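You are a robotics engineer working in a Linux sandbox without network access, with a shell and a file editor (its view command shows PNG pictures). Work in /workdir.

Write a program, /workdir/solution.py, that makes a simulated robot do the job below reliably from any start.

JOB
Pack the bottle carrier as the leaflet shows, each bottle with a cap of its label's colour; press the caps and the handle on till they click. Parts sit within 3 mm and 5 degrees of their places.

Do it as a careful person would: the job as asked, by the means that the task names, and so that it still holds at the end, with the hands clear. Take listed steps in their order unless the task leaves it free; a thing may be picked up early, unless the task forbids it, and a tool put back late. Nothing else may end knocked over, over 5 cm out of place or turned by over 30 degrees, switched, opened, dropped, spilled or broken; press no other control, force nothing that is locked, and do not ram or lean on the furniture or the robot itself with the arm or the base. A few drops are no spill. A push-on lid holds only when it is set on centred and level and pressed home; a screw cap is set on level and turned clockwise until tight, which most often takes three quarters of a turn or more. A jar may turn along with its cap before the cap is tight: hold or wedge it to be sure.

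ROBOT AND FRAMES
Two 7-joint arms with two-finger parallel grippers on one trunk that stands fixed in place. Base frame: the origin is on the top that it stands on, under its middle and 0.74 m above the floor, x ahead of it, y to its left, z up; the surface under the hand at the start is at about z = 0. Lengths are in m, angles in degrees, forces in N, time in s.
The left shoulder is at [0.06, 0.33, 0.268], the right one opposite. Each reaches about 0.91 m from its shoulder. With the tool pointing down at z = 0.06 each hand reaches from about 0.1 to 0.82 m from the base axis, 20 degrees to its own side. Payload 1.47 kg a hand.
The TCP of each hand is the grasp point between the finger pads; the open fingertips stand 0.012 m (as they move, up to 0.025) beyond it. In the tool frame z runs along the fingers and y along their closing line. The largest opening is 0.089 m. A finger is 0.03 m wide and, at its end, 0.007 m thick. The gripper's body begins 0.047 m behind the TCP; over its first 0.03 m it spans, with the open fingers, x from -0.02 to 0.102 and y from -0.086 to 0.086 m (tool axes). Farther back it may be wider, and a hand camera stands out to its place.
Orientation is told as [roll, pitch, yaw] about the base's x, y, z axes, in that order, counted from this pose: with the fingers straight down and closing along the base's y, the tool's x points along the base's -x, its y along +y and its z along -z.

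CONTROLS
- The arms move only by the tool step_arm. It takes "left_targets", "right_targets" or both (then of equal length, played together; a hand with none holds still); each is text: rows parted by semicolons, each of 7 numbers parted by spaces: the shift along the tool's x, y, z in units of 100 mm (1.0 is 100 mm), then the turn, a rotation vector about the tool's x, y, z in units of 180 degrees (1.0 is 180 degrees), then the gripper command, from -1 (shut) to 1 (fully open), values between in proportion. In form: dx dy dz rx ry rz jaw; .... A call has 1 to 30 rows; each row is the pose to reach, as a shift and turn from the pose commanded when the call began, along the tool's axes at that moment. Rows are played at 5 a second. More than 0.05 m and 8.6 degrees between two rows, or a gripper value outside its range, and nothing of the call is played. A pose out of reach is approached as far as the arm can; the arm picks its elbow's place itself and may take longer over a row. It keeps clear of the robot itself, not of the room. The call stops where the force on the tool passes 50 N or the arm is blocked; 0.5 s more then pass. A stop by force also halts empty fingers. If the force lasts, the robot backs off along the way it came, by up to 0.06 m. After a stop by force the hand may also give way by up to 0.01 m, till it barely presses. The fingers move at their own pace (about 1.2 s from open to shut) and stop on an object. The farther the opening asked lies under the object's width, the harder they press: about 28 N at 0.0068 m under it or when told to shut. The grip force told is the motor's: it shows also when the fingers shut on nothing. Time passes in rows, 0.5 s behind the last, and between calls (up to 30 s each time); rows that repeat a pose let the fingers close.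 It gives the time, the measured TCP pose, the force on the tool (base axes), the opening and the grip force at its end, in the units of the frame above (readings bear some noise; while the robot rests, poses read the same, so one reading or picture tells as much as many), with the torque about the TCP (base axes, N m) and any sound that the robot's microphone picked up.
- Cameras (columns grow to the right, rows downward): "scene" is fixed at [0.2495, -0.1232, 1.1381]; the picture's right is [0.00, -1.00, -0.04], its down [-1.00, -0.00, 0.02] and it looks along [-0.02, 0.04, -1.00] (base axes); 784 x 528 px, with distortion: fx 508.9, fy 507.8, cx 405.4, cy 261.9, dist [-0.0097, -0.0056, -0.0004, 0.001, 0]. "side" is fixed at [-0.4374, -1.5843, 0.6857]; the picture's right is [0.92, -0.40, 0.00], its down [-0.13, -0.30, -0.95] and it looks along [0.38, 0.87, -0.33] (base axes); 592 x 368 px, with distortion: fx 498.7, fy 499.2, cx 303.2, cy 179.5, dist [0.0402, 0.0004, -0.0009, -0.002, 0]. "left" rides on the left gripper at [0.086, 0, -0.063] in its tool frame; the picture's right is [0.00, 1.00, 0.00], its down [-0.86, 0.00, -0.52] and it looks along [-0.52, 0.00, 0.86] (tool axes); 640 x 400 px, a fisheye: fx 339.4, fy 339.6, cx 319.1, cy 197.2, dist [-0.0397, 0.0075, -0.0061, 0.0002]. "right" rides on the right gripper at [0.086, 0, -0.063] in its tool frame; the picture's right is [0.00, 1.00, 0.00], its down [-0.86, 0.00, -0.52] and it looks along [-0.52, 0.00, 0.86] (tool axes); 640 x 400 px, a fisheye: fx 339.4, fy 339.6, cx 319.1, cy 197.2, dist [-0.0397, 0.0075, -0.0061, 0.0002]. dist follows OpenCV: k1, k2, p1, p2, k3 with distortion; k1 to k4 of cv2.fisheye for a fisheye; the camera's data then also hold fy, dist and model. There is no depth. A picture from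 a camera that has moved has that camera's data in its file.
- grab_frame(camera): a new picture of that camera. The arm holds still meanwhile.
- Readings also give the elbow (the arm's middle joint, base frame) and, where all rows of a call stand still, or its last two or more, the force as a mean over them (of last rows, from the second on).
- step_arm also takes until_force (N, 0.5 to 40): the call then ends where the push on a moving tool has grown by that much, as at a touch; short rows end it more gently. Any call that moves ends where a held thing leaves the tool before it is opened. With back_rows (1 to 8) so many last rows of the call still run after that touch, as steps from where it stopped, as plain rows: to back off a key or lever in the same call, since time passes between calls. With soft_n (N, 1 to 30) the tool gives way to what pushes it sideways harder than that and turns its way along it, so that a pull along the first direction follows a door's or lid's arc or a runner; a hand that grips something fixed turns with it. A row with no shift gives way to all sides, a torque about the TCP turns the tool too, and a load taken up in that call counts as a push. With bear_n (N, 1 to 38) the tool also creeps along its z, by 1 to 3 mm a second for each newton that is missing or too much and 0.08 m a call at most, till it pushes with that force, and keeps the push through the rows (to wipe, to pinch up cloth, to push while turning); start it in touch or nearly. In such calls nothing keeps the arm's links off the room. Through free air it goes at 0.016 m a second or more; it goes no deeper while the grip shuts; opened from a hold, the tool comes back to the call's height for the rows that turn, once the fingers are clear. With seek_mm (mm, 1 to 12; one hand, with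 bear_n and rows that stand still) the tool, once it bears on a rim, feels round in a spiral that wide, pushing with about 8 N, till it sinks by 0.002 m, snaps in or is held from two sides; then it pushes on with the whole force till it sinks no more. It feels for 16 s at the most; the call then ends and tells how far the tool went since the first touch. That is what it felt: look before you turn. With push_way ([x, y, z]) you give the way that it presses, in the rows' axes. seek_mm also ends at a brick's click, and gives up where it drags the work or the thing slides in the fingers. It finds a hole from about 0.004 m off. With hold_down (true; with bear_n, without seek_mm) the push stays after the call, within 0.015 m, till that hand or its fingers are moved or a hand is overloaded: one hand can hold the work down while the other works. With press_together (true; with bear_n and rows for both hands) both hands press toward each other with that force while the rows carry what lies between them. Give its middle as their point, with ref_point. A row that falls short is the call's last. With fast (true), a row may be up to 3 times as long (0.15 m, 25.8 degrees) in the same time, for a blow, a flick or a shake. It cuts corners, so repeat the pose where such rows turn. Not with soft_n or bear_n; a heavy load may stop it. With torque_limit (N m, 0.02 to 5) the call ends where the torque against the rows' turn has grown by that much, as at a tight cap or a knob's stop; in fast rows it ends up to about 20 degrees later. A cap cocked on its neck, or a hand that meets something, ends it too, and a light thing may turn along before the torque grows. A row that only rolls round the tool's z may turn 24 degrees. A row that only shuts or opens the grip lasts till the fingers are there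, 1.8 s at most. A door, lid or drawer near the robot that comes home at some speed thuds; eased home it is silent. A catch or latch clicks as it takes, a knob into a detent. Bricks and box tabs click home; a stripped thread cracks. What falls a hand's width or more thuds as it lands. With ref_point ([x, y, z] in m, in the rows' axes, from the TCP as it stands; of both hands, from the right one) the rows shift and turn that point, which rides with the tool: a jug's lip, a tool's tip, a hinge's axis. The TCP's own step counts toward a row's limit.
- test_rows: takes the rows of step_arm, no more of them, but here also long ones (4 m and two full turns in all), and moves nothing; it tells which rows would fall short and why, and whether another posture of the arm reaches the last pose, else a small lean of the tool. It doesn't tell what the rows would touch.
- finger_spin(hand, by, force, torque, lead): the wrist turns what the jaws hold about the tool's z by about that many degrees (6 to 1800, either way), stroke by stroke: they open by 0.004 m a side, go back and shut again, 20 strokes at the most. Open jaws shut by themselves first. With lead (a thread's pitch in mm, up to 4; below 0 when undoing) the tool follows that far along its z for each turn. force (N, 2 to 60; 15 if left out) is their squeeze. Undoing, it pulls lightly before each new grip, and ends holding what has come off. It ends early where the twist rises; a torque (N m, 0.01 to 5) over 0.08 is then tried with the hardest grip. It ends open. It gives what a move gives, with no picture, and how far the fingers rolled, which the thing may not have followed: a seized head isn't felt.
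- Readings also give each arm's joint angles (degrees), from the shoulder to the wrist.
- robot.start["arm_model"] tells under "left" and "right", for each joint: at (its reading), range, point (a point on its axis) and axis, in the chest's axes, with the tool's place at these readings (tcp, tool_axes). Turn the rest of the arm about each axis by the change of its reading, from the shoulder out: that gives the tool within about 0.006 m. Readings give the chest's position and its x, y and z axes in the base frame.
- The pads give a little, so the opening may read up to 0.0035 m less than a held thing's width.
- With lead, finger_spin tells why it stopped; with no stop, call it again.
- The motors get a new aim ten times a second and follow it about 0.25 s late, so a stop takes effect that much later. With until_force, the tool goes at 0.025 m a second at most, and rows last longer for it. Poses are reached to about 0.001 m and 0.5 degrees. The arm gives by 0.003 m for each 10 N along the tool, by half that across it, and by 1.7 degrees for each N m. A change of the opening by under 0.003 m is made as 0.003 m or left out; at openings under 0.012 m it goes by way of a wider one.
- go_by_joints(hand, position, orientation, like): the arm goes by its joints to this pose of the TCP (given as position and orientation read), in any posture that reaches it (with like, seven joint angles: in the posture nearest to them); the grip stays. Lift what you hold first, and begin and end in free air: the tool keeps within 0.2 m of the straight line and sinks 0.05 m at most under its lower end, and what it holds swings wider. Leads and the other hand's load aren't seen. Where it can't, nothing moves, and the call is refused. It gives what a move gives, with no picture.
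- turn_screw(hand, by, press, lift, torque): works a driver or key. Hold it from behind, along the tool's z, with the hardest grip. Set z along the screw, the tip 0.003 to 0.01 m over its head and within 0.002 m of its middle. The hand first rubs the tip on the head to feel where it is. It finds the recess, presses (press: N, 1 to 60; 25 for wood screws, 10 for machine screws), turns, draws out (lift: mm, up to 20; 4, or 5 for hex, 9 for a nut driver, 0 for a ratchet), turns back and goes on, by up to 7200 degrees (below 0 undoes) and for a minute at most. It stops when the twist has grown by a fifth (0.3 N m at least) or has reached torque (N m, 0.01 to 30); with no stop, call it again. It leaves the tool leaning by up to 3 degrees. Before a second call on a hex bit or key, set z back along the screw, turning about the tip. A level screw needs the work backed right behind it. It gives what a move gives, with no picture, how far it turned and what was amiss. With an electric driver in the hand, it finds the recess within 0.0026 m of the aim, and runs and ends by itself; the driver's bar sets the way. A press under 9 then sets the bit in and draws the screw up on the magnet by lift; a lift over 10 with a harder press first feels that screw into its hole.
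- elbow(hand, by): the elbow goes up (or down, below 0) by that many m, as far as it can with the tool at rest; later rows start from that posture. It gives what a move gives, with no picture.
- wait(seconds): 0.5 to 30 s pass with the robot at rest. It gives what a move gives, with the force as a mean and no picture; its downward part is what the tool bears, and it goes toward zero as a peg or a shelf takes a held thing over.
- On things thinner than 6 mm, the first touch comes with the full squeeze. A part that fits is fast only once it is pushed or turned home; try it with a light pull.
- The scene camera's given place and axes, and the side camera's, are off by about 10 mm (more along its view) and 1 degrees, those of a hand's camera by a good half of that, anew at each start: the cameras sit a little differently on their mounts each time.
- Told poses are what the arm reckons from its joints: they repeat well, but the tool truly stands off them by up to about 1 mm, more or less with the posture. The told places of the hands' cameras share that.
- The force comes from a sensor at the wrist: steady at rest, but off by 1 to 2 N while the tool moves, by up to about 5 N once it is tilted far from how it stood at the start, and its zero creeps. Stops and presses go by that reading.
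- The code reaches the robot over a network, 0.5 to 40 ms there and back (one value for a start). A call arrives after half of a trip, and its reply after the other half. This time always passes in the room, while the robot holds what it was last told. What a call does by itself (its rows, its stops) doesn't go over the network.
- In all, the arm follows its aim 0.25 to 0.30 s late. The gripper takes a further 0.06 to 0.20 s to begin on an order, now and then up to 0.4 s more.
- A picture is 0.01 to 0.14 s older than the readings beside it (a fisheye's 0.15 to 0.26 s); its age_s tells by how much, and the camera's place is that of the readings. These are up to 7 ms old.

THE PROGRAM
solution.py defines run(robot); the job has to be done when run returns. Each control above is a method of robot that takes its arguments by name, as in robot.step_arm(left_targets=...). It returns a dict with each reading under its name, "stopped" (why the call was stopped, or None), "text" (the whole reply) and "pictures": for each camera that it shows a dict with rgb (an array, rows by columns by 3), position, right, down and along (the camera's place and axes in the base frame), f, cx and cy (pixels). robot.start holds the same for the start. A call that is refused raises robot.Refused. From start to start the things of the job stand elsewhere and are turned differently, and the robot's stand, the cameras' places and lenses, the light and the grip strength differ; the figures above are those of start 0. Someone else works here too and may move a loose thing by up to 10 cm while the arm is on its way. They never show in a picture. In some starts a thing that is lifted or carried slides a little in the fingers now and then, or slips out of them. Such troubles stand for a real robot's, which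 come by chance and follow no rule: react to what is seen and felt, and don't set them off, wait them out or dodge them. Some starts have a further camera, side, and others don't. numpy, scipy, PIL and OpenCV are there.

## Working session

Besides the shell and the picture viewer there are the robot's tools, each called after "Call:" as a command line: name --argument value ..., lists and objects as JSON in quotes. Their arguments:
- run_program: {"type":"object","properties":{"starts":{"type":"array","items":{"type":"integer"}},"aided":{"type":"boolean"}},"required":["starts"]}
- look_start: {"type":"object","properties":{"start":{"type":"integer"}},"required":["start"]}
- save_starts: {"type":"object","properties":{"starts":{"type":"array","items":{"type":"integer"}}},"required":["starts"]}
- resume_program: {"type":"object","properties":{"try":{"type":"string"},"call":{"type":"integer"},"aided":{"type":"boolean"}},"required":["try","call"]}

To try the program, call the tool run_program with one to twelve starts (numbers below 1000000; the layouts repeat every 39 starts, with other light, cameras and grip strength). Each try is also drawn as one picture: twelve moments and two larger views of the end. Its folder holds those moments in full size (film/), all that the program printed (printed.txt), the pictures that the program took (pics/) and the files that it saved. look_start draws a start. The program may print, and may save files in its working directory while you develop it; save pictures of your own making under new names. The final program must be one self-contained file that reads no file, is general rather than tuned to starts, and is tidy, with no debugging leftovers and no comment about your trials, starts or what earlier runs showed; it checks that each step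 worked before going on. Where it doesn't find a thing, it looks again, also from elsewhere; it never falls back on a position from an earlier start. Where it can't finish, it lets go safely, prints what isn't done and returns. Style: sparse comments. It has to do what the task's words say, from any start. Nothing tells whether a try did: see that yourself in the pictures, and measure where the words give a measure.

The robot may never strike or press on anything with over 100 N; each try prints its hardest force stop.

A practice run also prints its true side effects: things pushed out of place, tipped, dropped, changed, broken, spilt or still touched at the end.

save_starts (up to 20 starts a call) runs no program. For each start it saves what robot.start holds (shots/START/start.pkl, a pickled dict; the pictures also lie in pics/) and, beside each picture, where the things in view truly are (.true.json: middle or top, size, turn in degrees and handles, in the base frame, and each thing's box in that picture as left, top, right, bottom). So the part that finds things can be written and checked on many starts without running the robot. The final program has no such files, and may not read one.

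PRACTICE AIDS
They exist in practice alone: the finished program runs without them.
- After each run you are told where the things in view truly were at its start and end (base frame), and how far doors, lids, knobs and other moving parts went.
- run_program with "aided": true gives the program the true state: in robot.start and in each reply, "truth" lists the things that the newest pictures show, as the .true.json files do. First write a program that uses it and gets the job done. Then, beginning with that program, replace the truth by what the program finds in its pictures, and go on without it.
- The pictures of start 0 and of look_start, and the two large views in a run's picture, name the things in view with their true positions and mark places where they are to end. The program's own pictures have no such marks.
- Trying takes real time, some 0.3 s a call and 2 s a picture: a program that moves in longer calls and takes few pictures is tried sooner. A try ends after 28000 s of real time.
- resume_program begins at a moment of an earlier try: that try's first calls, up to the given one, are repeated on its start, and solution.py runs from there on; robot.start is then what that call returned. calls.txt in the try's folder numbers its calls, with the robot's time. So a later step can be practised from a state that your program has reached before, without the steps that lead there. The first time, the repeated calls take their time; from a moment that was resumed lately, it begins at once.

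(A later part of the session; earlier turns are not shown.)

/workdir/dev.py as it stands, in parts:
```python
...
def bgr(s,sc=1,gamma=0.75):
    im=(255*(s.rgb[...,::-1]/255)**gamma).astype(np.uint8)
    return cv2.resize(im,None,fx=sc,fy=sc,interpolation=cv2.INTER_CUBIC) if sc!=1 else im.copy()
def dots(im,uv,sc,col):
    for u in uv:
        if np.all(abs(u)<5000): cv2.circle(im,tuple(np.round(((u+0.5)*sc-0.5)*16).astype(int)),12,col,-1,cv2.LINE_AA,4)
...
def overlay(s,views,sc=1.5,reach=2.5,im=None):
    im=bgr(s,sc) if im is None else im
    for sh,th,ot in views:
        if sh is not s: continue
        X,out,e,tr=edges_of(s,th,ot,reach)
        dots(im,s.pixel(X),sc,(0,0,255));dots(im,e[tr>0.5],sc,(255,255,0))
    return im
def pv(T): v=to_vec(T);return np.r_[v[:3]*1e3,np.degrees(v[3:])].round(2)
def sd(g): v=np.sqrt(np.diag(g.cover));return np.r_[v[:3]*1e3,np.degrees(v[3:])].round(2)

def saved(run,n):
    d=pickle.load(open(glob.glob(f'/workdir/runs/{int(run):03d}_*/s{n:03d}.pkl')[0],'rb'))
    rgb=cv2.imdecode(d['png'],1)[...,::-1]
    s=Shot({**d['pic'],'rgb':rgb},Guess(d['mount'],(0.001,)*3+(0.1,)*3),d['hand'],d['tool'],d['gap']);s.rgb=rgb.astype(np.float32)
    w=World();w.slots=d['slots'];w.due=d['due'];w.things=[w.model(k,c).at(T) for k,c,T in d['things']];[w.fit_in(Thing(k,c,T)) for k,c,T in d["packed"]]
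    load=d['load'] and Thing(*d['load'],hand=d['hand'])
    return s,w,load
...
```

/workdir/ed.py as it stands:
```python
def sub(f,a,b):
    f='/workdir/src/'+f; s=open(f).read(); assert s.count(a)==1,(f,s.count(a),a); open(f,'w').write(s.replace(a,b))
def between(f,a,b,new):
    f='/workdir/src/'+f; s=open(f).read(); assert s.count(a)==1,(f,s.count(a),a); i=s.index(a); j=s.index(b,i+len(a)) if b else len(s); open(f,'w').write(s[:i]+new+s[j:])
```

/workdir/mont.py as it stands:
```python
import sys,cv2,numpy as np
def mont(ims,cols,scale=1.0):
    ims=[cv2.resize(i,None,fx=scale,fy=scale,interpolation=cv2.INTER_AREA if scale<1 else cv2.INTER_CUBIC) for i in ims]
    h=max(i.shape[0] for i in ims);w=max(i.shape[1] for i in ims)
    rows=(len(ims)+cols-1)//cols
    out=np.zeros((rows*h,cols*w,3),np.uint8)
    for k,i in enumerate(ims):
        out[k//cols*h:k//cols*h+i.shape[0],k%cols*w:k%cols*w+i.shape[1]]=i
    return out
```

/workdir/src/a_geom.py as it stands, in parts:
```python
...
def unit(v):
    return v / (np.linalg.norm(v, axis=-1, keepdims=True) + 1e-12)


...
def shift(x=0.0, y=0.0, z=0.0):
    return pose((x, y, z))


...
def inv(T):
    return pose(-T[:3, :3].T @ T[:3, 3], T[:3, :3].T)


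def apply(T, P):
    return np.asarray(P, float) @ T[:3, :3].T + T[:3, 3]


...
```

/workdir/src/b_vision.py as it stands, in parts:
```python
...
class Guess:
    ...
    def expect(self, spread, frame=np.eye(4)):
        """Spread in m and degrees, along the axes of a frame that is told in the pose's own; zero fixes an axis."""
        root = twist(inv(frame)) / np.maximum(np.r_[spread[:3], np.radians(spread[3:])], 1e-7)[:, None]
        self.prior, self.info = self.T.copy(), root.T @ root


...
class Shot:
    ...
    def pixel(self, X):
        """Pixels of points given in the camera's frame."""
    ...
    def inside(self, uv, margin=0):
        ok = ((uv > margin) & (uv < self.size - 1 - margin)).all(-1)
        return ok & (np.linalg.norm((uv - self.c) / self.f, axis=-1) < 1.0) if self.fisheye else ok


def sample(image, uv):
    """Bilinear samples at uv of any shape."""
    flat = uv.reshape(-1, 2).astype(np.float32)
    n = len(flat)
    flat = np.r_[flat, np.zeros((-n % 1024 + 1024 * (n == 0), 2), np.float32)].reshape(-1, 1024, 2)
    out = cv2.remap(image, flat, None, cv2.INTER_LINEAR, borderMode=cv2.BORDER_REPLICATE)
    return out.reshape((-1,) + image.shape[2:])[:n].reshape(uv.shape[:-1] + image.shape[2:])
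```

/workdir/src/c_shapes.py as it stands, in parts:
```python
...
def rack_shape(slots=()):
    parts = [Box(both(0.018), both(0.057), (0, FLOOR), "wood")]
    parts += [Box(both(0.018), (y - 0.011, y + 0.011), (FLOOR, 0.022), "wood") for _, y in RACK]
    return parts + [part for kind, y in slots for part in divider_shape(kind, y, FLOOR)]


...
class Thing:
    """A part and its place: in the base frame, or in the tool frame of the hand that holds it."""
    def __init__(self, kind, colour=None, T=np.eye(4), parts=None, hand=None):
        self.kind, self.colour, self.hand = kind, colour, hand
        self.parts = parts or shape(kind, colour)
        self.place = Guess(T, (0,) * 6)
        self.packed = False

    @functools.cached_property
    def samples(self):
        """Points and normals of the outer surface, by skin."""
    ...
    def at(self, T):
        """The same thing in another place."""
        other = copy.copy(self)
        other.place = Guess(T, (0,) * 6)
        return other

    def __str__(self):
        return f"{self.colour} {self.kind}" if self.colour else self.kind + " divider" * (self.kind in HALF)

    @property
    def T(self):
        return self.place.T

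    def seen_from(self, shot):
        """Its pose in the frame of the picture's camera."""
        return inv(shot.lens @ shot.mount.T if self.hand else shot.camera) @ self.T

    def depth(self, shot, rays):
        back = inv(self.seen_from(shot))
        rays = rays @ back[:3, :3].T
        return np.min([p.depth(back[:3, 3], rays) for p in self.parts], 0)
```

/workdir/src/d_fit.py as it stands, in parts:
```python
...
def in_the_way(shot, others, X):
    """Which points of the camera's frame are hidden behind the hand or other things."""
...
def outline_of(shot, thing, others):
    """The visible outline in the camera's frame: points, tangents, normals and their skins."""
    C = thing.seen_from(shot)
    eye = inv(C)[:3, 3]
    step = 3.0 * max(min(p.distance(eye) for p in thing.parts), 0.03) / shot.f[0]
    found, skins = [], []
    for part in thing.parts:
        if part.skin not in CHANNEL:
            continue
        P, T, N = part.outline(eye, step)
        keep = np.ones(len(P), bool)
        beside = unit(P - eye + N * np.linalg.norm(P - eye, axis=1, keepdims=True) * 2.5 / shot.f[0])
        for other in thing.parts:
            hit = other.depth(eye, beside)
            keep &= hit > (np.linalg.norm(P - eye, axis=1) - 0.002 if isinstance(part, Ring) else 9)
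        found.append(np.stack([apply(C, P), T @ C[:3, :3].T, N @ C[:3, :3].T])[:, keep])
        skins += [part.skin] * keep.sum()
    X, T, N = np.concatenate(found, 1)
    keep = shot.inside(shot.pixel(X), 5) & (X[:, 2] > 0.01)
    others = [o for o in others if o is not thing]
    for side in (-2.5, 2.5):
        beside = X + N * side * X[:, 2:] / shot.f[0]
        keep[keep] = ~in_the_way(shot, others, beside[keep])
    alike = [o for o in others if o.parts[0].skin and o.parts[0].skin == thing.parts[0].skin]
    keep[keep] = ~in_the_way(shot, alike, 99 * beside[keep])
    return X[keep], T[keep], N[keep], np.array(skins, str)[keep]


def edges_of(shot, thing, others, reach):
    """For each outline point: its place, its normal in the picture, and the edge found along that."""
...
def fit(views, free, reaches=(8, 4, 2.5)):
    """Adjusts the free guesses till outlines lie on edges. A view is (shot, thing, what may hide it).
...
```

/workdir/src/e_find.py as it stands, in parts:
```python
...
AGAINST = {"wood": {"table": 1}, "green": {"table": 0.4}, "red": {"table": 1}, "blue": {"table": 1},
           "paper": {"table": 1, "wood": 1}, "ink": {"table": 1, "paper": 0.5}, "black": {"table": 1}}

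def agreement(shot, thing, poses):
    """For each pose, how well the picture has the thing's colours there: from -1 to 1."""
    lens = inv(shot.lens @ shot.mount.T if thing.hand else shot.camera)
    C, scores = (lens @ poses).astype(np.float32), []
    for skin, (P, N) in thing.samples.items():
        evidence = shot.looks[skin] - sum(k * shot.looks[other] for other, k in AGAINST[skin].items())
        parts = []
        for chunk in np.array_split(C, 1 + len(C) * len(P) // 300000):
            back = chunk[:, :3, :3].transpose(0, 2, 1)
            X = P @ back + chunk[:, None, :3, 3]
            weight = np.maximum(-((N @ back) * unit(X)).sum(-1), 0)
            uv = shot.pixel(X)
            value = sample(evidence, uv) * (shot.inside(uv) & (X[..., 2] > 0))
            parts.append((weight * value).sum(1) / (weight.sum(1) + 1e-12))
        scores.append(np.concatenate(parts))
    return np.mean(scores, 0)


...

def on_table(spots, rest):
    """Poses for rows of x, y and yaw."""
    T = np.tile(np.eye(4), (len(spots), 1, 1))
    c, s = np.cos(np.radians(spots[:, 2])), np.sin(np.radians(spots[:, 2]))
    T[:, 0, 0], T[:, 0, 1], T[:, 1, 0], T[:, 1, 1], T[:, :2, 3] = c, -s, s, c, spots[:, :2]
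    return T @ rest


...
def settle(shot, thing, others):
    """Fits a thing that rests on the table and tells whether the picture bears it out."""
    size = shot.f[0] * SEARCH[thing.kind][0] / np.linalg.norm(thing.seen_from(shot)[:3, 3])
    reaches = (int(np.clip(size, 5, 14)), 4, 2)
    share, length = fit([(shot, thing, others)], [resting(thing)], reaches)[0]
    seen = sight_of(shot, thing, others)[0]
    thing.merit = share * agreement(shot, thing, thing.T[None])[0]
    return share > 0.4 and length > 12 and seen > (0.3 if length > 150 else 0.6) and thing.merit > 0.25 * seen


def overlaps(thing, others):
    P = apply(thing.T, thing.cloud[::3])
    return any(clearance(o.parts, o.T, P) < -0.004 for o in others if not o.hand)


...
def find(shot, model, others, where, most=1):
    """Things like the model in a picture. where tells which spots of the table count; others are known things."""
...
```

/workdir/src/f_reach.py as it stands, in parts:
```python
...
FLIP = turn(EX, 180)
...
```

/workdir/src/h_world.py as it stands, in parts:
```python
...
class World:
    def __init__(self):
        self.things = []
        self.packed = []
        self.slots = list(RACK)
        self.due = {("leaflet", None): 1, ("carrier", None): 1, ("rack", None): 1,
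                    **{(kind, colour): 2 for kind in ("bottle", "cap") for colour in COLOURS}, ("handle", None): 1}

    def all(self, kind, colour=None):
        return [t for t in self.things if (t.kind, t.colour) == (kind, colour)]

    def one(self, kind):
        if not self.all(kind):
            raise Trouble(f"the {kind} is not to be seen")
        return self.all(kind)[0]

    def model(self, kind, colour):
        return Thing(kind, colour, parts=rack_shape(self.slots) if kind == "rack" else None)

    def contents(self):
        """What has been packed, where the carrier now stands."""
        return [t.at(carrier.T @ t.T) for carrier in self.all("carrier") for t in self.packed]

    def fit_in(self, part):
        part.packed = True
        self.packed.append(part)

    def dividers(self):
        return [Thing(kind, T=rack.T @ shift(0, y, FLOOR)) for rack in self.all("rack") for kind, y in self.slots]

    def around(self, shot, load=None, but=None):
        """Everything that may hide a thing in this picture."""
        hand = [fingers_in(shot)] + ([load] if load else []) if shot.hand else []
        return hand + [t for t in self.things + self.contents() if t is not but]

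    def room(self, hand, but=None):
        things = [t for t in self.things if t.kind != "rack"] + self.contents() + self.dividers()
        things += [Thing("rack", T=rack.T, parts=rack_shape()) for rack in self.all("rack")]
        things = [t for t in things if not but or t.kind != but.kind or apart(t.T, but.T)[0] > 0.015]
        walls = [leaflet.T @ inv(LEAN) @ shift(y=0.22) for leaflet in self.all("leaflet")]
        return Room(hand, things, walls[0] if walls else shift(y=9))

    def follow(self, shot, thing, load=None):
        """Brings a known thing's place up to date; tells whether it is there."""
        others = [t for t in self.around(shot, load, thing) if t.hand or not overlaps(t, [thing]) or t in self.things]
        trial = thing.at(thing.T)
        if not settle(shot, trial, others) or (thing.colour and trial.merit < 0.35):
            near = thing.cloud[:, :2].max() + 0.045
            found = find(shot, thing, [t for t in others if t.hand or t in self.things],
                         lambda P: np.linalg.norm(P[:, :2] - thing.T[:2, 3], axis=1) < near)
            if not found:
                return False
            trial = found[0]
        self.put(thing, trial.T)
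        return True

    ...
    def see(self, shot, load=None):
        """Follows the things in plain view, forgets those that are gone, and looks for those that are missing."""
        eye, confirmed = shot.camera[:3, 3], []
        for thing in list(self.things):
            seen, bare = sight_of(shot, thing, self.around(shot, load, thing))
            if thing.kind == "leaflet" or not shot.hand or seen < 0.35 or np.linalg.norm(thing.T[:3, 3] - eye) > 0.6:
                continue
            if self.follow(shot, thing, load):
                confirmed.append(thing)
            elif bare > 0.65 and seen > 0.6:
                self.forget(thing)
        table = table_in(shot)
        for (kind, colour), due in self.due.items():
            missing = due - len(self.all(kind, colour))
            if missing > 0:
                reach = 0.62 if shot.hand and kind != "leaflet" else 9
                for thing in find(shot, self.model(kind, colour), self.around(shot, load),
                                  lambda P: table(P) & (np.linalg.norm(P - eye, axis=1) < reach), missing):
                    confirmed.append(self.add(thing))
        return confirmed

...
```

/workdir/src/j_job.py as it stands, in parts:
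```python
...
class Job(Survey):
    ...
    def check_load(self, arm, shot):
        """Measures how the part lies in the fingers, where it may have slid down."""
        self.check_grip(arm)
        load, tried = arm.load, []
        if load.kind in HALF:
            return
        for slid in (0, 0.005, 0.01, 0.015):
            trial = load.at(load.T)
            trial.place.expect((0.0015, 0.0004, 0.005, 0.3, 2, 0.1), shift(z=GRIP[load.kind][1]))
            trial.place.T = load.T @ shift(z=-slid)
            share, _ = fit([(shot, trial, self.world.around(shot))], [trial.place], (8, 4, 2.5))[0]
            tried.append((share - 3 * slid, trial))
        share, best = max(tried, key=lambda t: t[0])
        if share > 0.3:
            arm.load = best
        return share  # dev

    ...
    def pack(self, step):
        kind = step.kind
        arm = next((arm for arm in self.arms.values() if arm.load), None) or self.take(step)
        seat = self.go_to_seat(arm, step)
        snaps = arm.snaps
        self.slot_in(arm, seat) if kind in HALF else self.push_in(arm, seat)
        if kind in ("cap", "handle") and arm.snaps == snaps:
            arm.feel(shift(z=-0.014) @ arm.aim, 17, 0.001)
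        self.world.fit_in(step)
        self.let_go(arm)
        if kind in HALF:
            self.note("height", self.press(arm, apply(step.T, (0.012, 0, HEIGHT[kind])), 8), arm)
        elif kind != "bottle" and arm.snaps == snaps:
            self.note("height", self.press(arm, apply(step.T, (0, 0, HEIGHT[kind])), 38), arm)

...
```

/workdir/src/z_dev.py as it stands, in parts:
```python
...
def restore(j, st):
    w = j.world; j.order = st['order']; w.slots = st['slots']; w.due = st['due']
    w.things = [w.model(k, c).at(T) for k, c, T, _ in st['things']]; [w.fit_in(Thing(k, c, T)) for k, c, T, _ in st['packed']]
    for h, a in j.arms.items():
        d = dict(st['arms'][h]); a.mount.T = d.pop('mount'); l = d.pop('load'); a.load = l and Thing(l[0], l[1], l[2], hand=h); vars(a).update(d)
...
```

View /workdir/v/a.png

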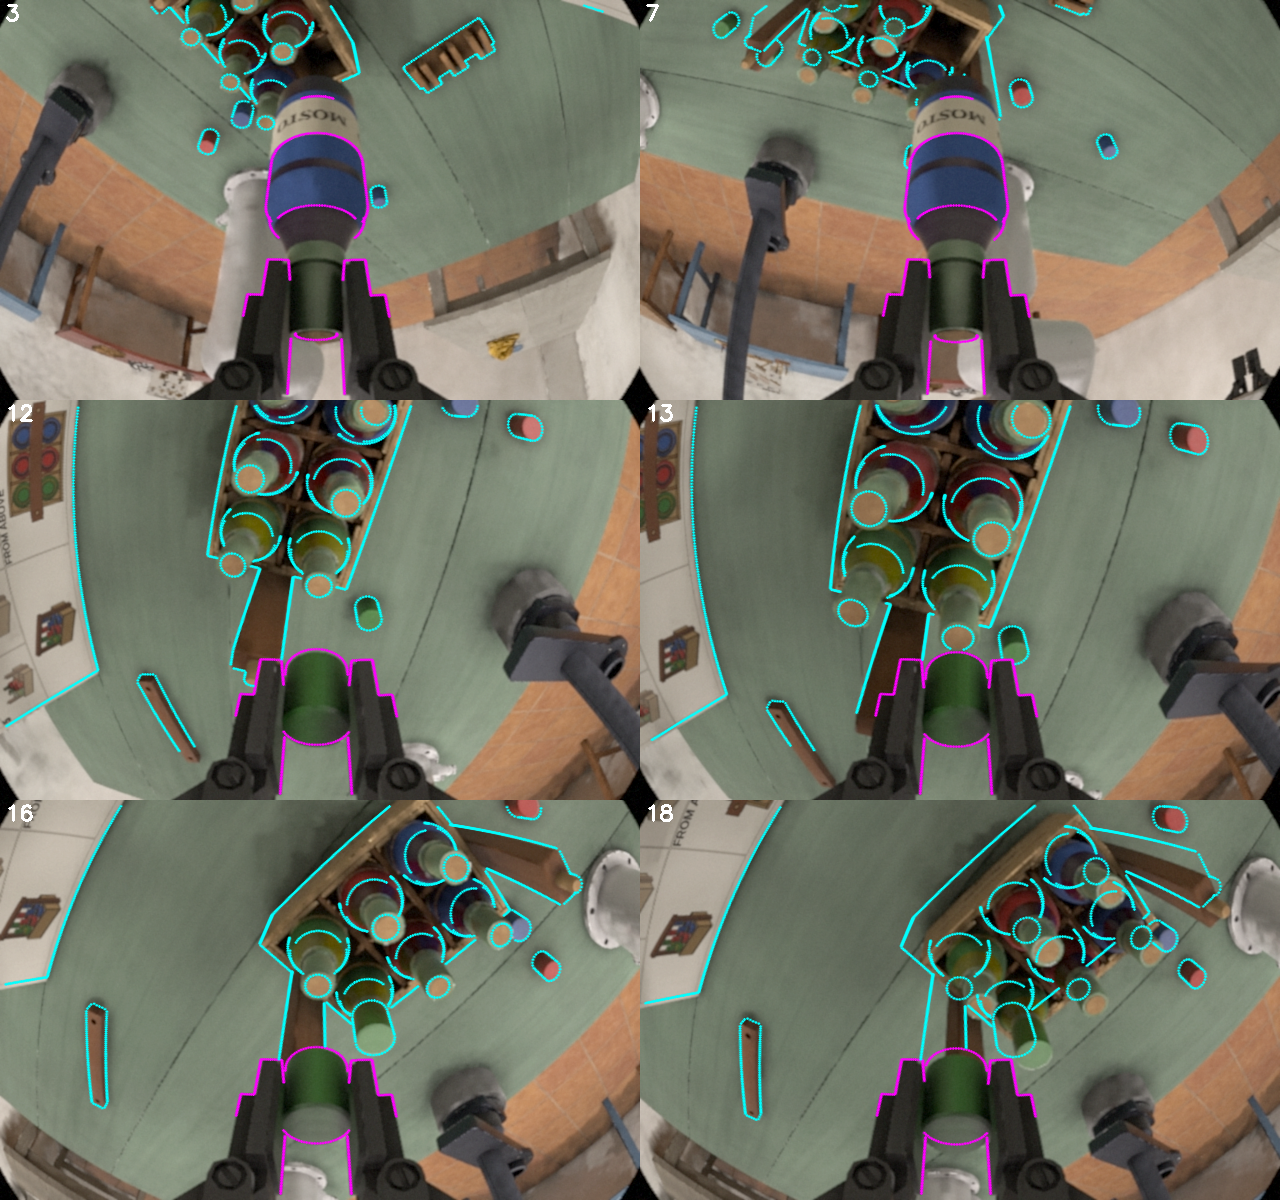

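```bash
cd /workdir; cat > t23.py <<'E'
from dev import *
ims=[];i2=[]
for n in (12,13,16,18):
    s,w,load=saved(20,n); ims.append(bgr(s,3,0.6)[660:1140,780:1120])
    t=load.at(load.T); t.place.expect((0.003,0.0004,0.005,0.3,5,0.1),shift(z=0.019)); print(n,fit([(s,t,w.around(s))],[t.place],(8,4,2.5)),pv(t.T@FLIP),sd(t.place))
    i2.append(overlay(s,[(s,t,w.around(s))],3)[660:1140,780:1120])
cv2.imwrite('v/a.png',np.vstack([np.hstack(ims),np.hstack(i2)]))
E
python t23.py
```

```text
12 [(np.float32(0.46119133), 71)] [-3.68  0.02 34.59  0.   -2.05  0.  ] [0.46 0.18 0.53 0.3  3.36 0.1 ]
13 [(np.float32(0.4201339), 70)] [-3.61 -0.02 34.58  0.01 -1.82  0.  ] [0.48 0.17 0.62 0.3  3.51 0.1 ]
16 [(np.float32(0.41150168), 69)] [-2.36 -0.18 35.38  0.02 -1.47  0.  ] [1.43 0.15 1.96 0.29 3.62 0.1 ]
18 [(np.float32(0.418853), 59)] [-2.76  0.02 32.14  0.   -1.49 -0.  ] [1.68 0.16 2.29 0.3  3.48 0.1 ]
```

View /workdir/v/a.png

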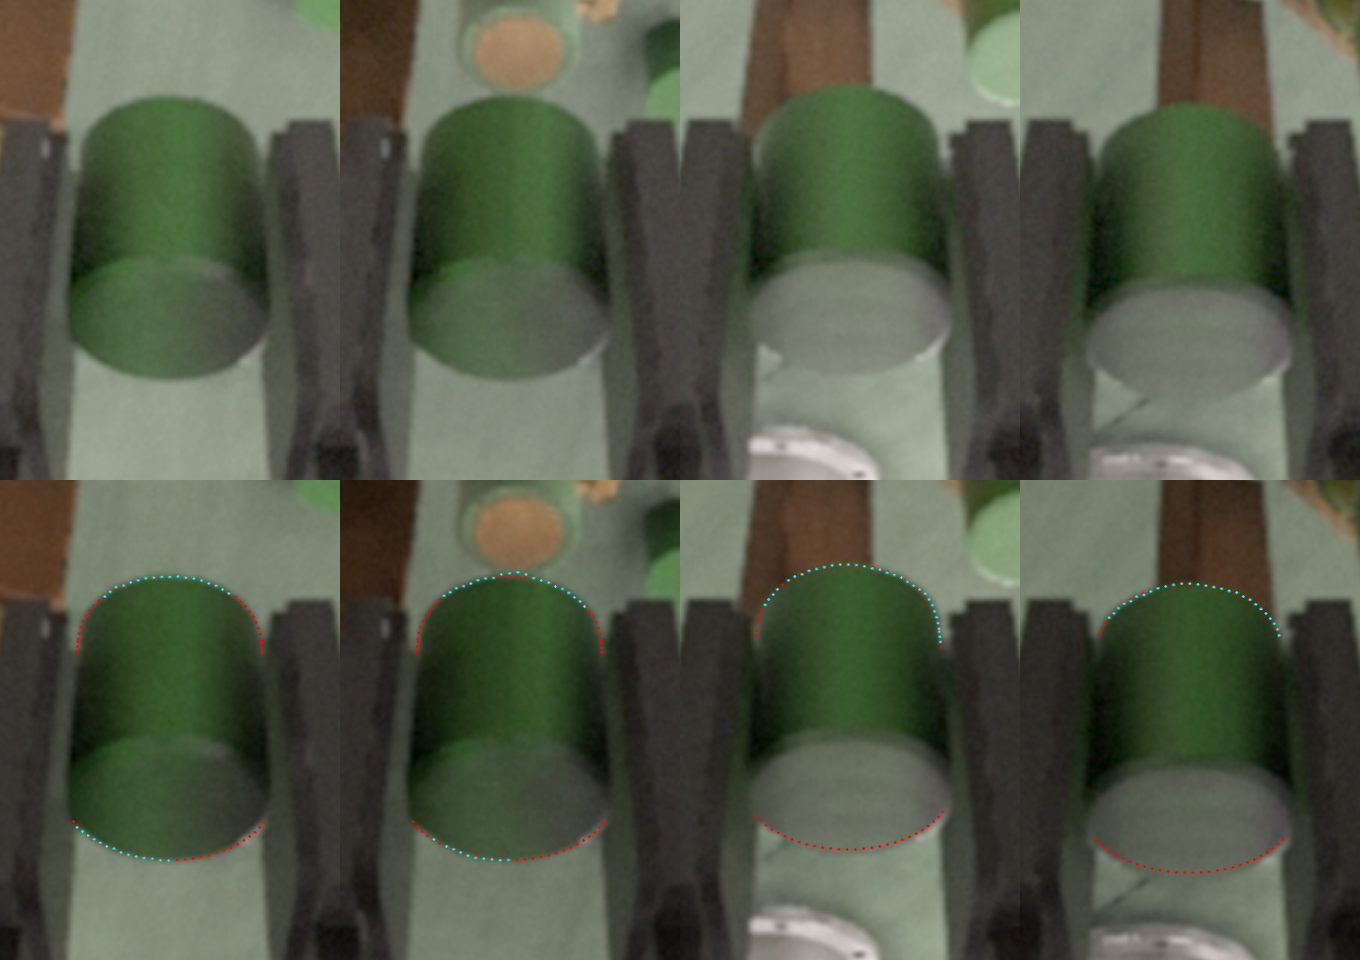

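```bash
cd /workdir; python - <<'E'
from ed import *
sub('c_shapes.py','''        self.packed = False
''','''        self.packed = []
''')
sub('c_shapes.py','''    def seen_from(self, shot):''','''    @property
    def contents(self):
        return [t.at(self.T @ t.T) for t in self.packed]

    def seen_from(self, shot):''')
sub('d_fit.py','''    others = [o for o in others if o is not thing]
''','''    others = [o for o in others if o is not thing] + thing.contents
''')
between('e_find.py','def agreement(','def on_table(','''def evidence_of(shot, skin):
    return shot.looks[skin] - sum(k * shot.looks[other] for other, k in AGAINST[skin].items())


def agreement(shot, thing, poses):
    """For each pose, how well the picture has the thing's colours there: from -1 to 1."""
    C, scores = (inv(shot.camera) @ poses).astype(np.float32), []
    for skin, (P, N) in thing.samples.items():
        evidence, parts = evidence_of(shot, skin), []
        for chunk in np.array_split(C, 1 + len(C) * len(P) // 300000):
            back = chunk[:, :3, :3].transpose(0, 2, 1)
            X = P @ back + chunk[:, None, :3, 3]
            weight = np.maximum(-((N @ back) * unit(X)).sum(-1), 0)
            uv = shot.pixel(X)
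            value = sample(evidence, uv) * (shot.inside(uv) & (X[..., 2] > 0))
            parts.append((weight * value).sum(1) / (weight.sum(1) + 1e-12))
        scores.append(np.concatenate(parts))
    return np.mean(scores, 0)


def sight_of(shot, thing, others):
    """The share of a thing that should be in plain view; of that, how much shows bare table and how much its colours."""
    C, rows, match = thing.seen_from(shot), [], []
    for skin, (P, N) in thing.samples.items():
        X = apply(C, P)
        area, uv = np.maximum(-(N @ C[:3, :3].T * unit(X)).sum(1), 0), shot.pixel(X)
        seen = shot.inside(uv) & (X[:, 2] > 0) & (area > 0)
        seen[seen] = ~in_the_way(shot, [o for o in others if o is not thing], X[seen])
        bare = seen.copy()
        bare[seen] = ~in_the_way(shot, thing.contents, X[seen])
        rows.append((area.sum(), area[seen].sum(), area[bare].sum(), area[bare] @ sample(shot.looks["table"], uv[bare])))
        if bare.any():
            match.append(area[bare] @ sample(evidence_of(shot, skin), uv[bare]) / area[bare].sum())
    whole, seen, bare, table = np.sum(rows, 0) + 1e-12
    return seen / whole, table / bare, np.mean(match) if match else 0.0


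''')
sub('e_find.py','''    seen = sight_of(shot, thing, others)[0]
    thing.merit = share * agreement(shot, thing, thing.T[None])[0]
    return share > 0.4 and length > 12 and seen > (0.3 if length > 150 else 0.6) and thing.merit > 0.25 * seen
''','''    seen, _, match = sight_of(shot, thing, others)
    thing.merit = share * match
    return share > 0.4 and length > 12 and seen > (0.3 if length > 150 else 0.6) and thing.merit > 0.25
''')
between('h_world.py','    def model(self, kind, colour):','    def dividers(self):','''    def model(self, kind, colour):
        thing = Thing(kind, colour, parts=rack_shape(self.slots) if kind == "rack" else None)
        thing.packed = self.packed if kind == "carrier" else []
        return thing

''')
sub('h_world.py','''        return hand + [t for t in self.things + self.contents() if t is not but]''','''        return hand + [part for t in self.things if t is not but for part in [t] + t.contents]''')
sub('h_world.py','''        things = [t for t in self.things if t.kind != "rack"] + self.contents() + self.dividers()''','''        things = [part for t in self.things if t.kind != "rack" for part in [t] + t.contents] + self.dividers()''')
sub('h_world.py','''        others = [t for t in self.around(shot, load, thing) if t.hand or not overlaps(t, [thing]) or t in self.things]
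        trial = thing.at(thing.T)
''','''        others, trial = self.around(shot, load, thing), thing.at(thing.T)
''')
sub('h_world.py','''            found = find(shot, thing, [t for t in others if t.hand or t in self.things],
                         lambda P: np.linalg.norm(P[:, :2] - thing.T[:2, 3], axis=1) < near)''','''            found = find(shot, thing, others, lambda P: np.linalg.norm(P[:, :2] - thing.T[:2, 3], axis=1) < near)''')
sub('h_world.py',"seen, bare = sight_of","seen, bare, _ = sight_of")
sub('j_job.py','self.world.fit_in(step)','self.world.packed.append(step)')
sub('z_dev.py',"w.things = [w.model(k, c).at(T) for k, c, T, _ in st['things']]; [w.fit_in(Thing(k, c, T)) for k, c, T, _ in st['packed']]","w.packed += [Thing(k, c, T) for k, c, T, _ in st['packed']]; w.things = [w.model(k, c).at(T) for k, c, T, _ in st['things']]")
sub('j_job.py','trial.place.expect((0.0015, 0.0004, 0.005, 0.3, 2, 0.1)','trial.place.expect((0.003, 0.0004, 0.003, 0.3, 2, 0.1)')
E
python - <<'E'
s=open('/workdir/dev.py').read()
s=s.replace('[w.fit_in(Thing(k,c,T)) for k,c,T in d["packed"]]','w.packed+=[Thing(k,c,T) for k,c,T in d["packed"]]')
open('/workdir/dev.py','w').write(s)
E
cat > t24.py <<'E'
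from dev import *
run=int(sys.argv[1])
for f in sorted(glob.glob(f'runs/{run:03d}_*/s[0-9]*.pkl')):
    n=int(f[-7:-4]); s,w,load=saved(run,n)
    for c in w.all('carrier'):
        o=w.around(s,load,c); t=c.at(c.T); ok=settle(s,t,o); print(n,ok,np.array(sight_of(s,t,o)),round(t.merit,2),len(outline_of(s,t,o)[0]),pv(t.T)[[0,1,5]])
E
python t24.py 20; ./build.sh
```

```text
1 False [0.29 0.   0.96] 0.58 64 [ 278.49 -113.4   -97.08]
2 False [0. 1. 0.] 0.0 0 [ 278.21 -110.68  -96.89]
3 False [0.56 0.01 0.56] 0.41 124 [ 278.09 -111.09  -97.18]
5 True [0.63 0.02 0.69] 0.42 134 [ 278.   -110.87  -97.13]
7 True [0.67 0.   0.71] 0.4 219 [ 278.37 -110.97  -97.11]
8 True [0.61 0.03 0.63] 0.39 230 [ 277.45 -111.08  -97.28]
9 False [0.7  0.   0.82] 0.31 410 [ 277.8  -111.52  -97.27]
10 False [0. 1. 0.] 0.0 0 [ 277.71 -111.6   -97.32]
11 False [0. 1. 0.] 0.0 0 [ 277.71 -111.6   -97.32]
12 True [0.79 0.   0.64] 0.44 446 [ 278.24 -111.33  -97.05]
13 True [0.78 0.   0.74] 0.46 538 [ 278.37 -111.09  -97.09]
14 True [0.31 0.   0.88] 0.69 360 [ 279.09 -111.29  -96.61]
15 False [0.2  0.   0.97] 0.72 285 [ 278.67 -110.79  -97.07]
16 True [0.97 0.   0.76] 0.33 588 [ 278.26 -111.16  -96.92]
18 True [0.95 0.   0.78] 0.36 589 [ 277.96 -111.32  -96.98]
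20 True [0.96 0.   0.8 ] 0.36 594 [ 278.09 -111.49  -97.  ]
22 True [0.87 0.   0.76] 0.34 229 [ 278.59 -112.47  -96.97]
23 False [1.   0.15 0.35] 0.03 368 [ 292.24 -112.39  -97.68]
24 False [0.94 0.13 0.49] 0.02 125 [ 295.46 -112.04 -102.43]
25 True [1.   0.01 0.9 ] 0.41 240 [ 278.7  -111.35  -96.7 ]
26 False [0.54 0.21 0.46] 0.01 44 [ 293.86 -114.51  -98.16]
27 True [0.64 0.   0.95] 0.51 64 [ 278.99 -109.64  -96.97]
28 False [0. 1. 0.] 0.0 0 [ 294.04 -113.29  -98.41]
29 True [0.77 0.02 0.84] 0.7 194 [ 278.89 -111.21  -97.18]
30 True [0.95 0.   0.83] 0.38 283 [ 278.47 -111.43  -96.97]
31 False [0.55 0.   0.91] 0.42 68 [ 277.72 -111.75  -97.39]
32 False [0.89 0.   0.96] 0.33 89 [ 276.85 -114.69  -97.72]
33 False [0.68 0.   0.96] 0.36 94 [ 277.03 -109.59  -97.04]
34 False [0. 1. 0.] 0.0 0 [ 278.88 -111.21  -97.19]
35 False [0. 1. 0.] 0.0 0 [ 278.88 -111.21  -97.19]
1697 solution.py
```

```bash
cd /workdir; cat > t25.py <<'E'
from dev import *
run=int(sys.argv[1]); ims=[]
for n in map(int,sys.argv[2:]):
    s,w,load=saved(run,n)
    c=w.one('carrier'); o=w.around(s,load,c); t=c.at(c.T); ok=settle(s,t,o)
    X,out,e,tr=edges_of(s,t,o,2); miss=((s.pixel(X)-e)*out).sum(1); print(n,ok,tr.mean(),(tr>0.3).mean(),(abs(miss)<1.2).mean(),np.percentile(miss[tr>0.3],[5,25,50,75,95]))
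    im=bgr(s,2)
    for u,m,k in zip(s.pixel(X),miss,tr): dots(im,[u],2,(0,255,0) if k>0.5 and abs(m)<1.2 else (0,255,255) if k>0.5 else (0,0,255))
    ims.append(im)
cv2.imwrite('v/a.png',np.vstack(ims))
E
python t25.py 20 9 16
```

```text
9 False 0.42449397 0.5341463414634147 0.751219512195122 [-0.52 -0.14  0.11  0.41  1.44]
16 True 0.48141932 0.6938775510204082 0.7261904761904762 [-0.37 -0.07  0.15  0.57  1.5 ]
```

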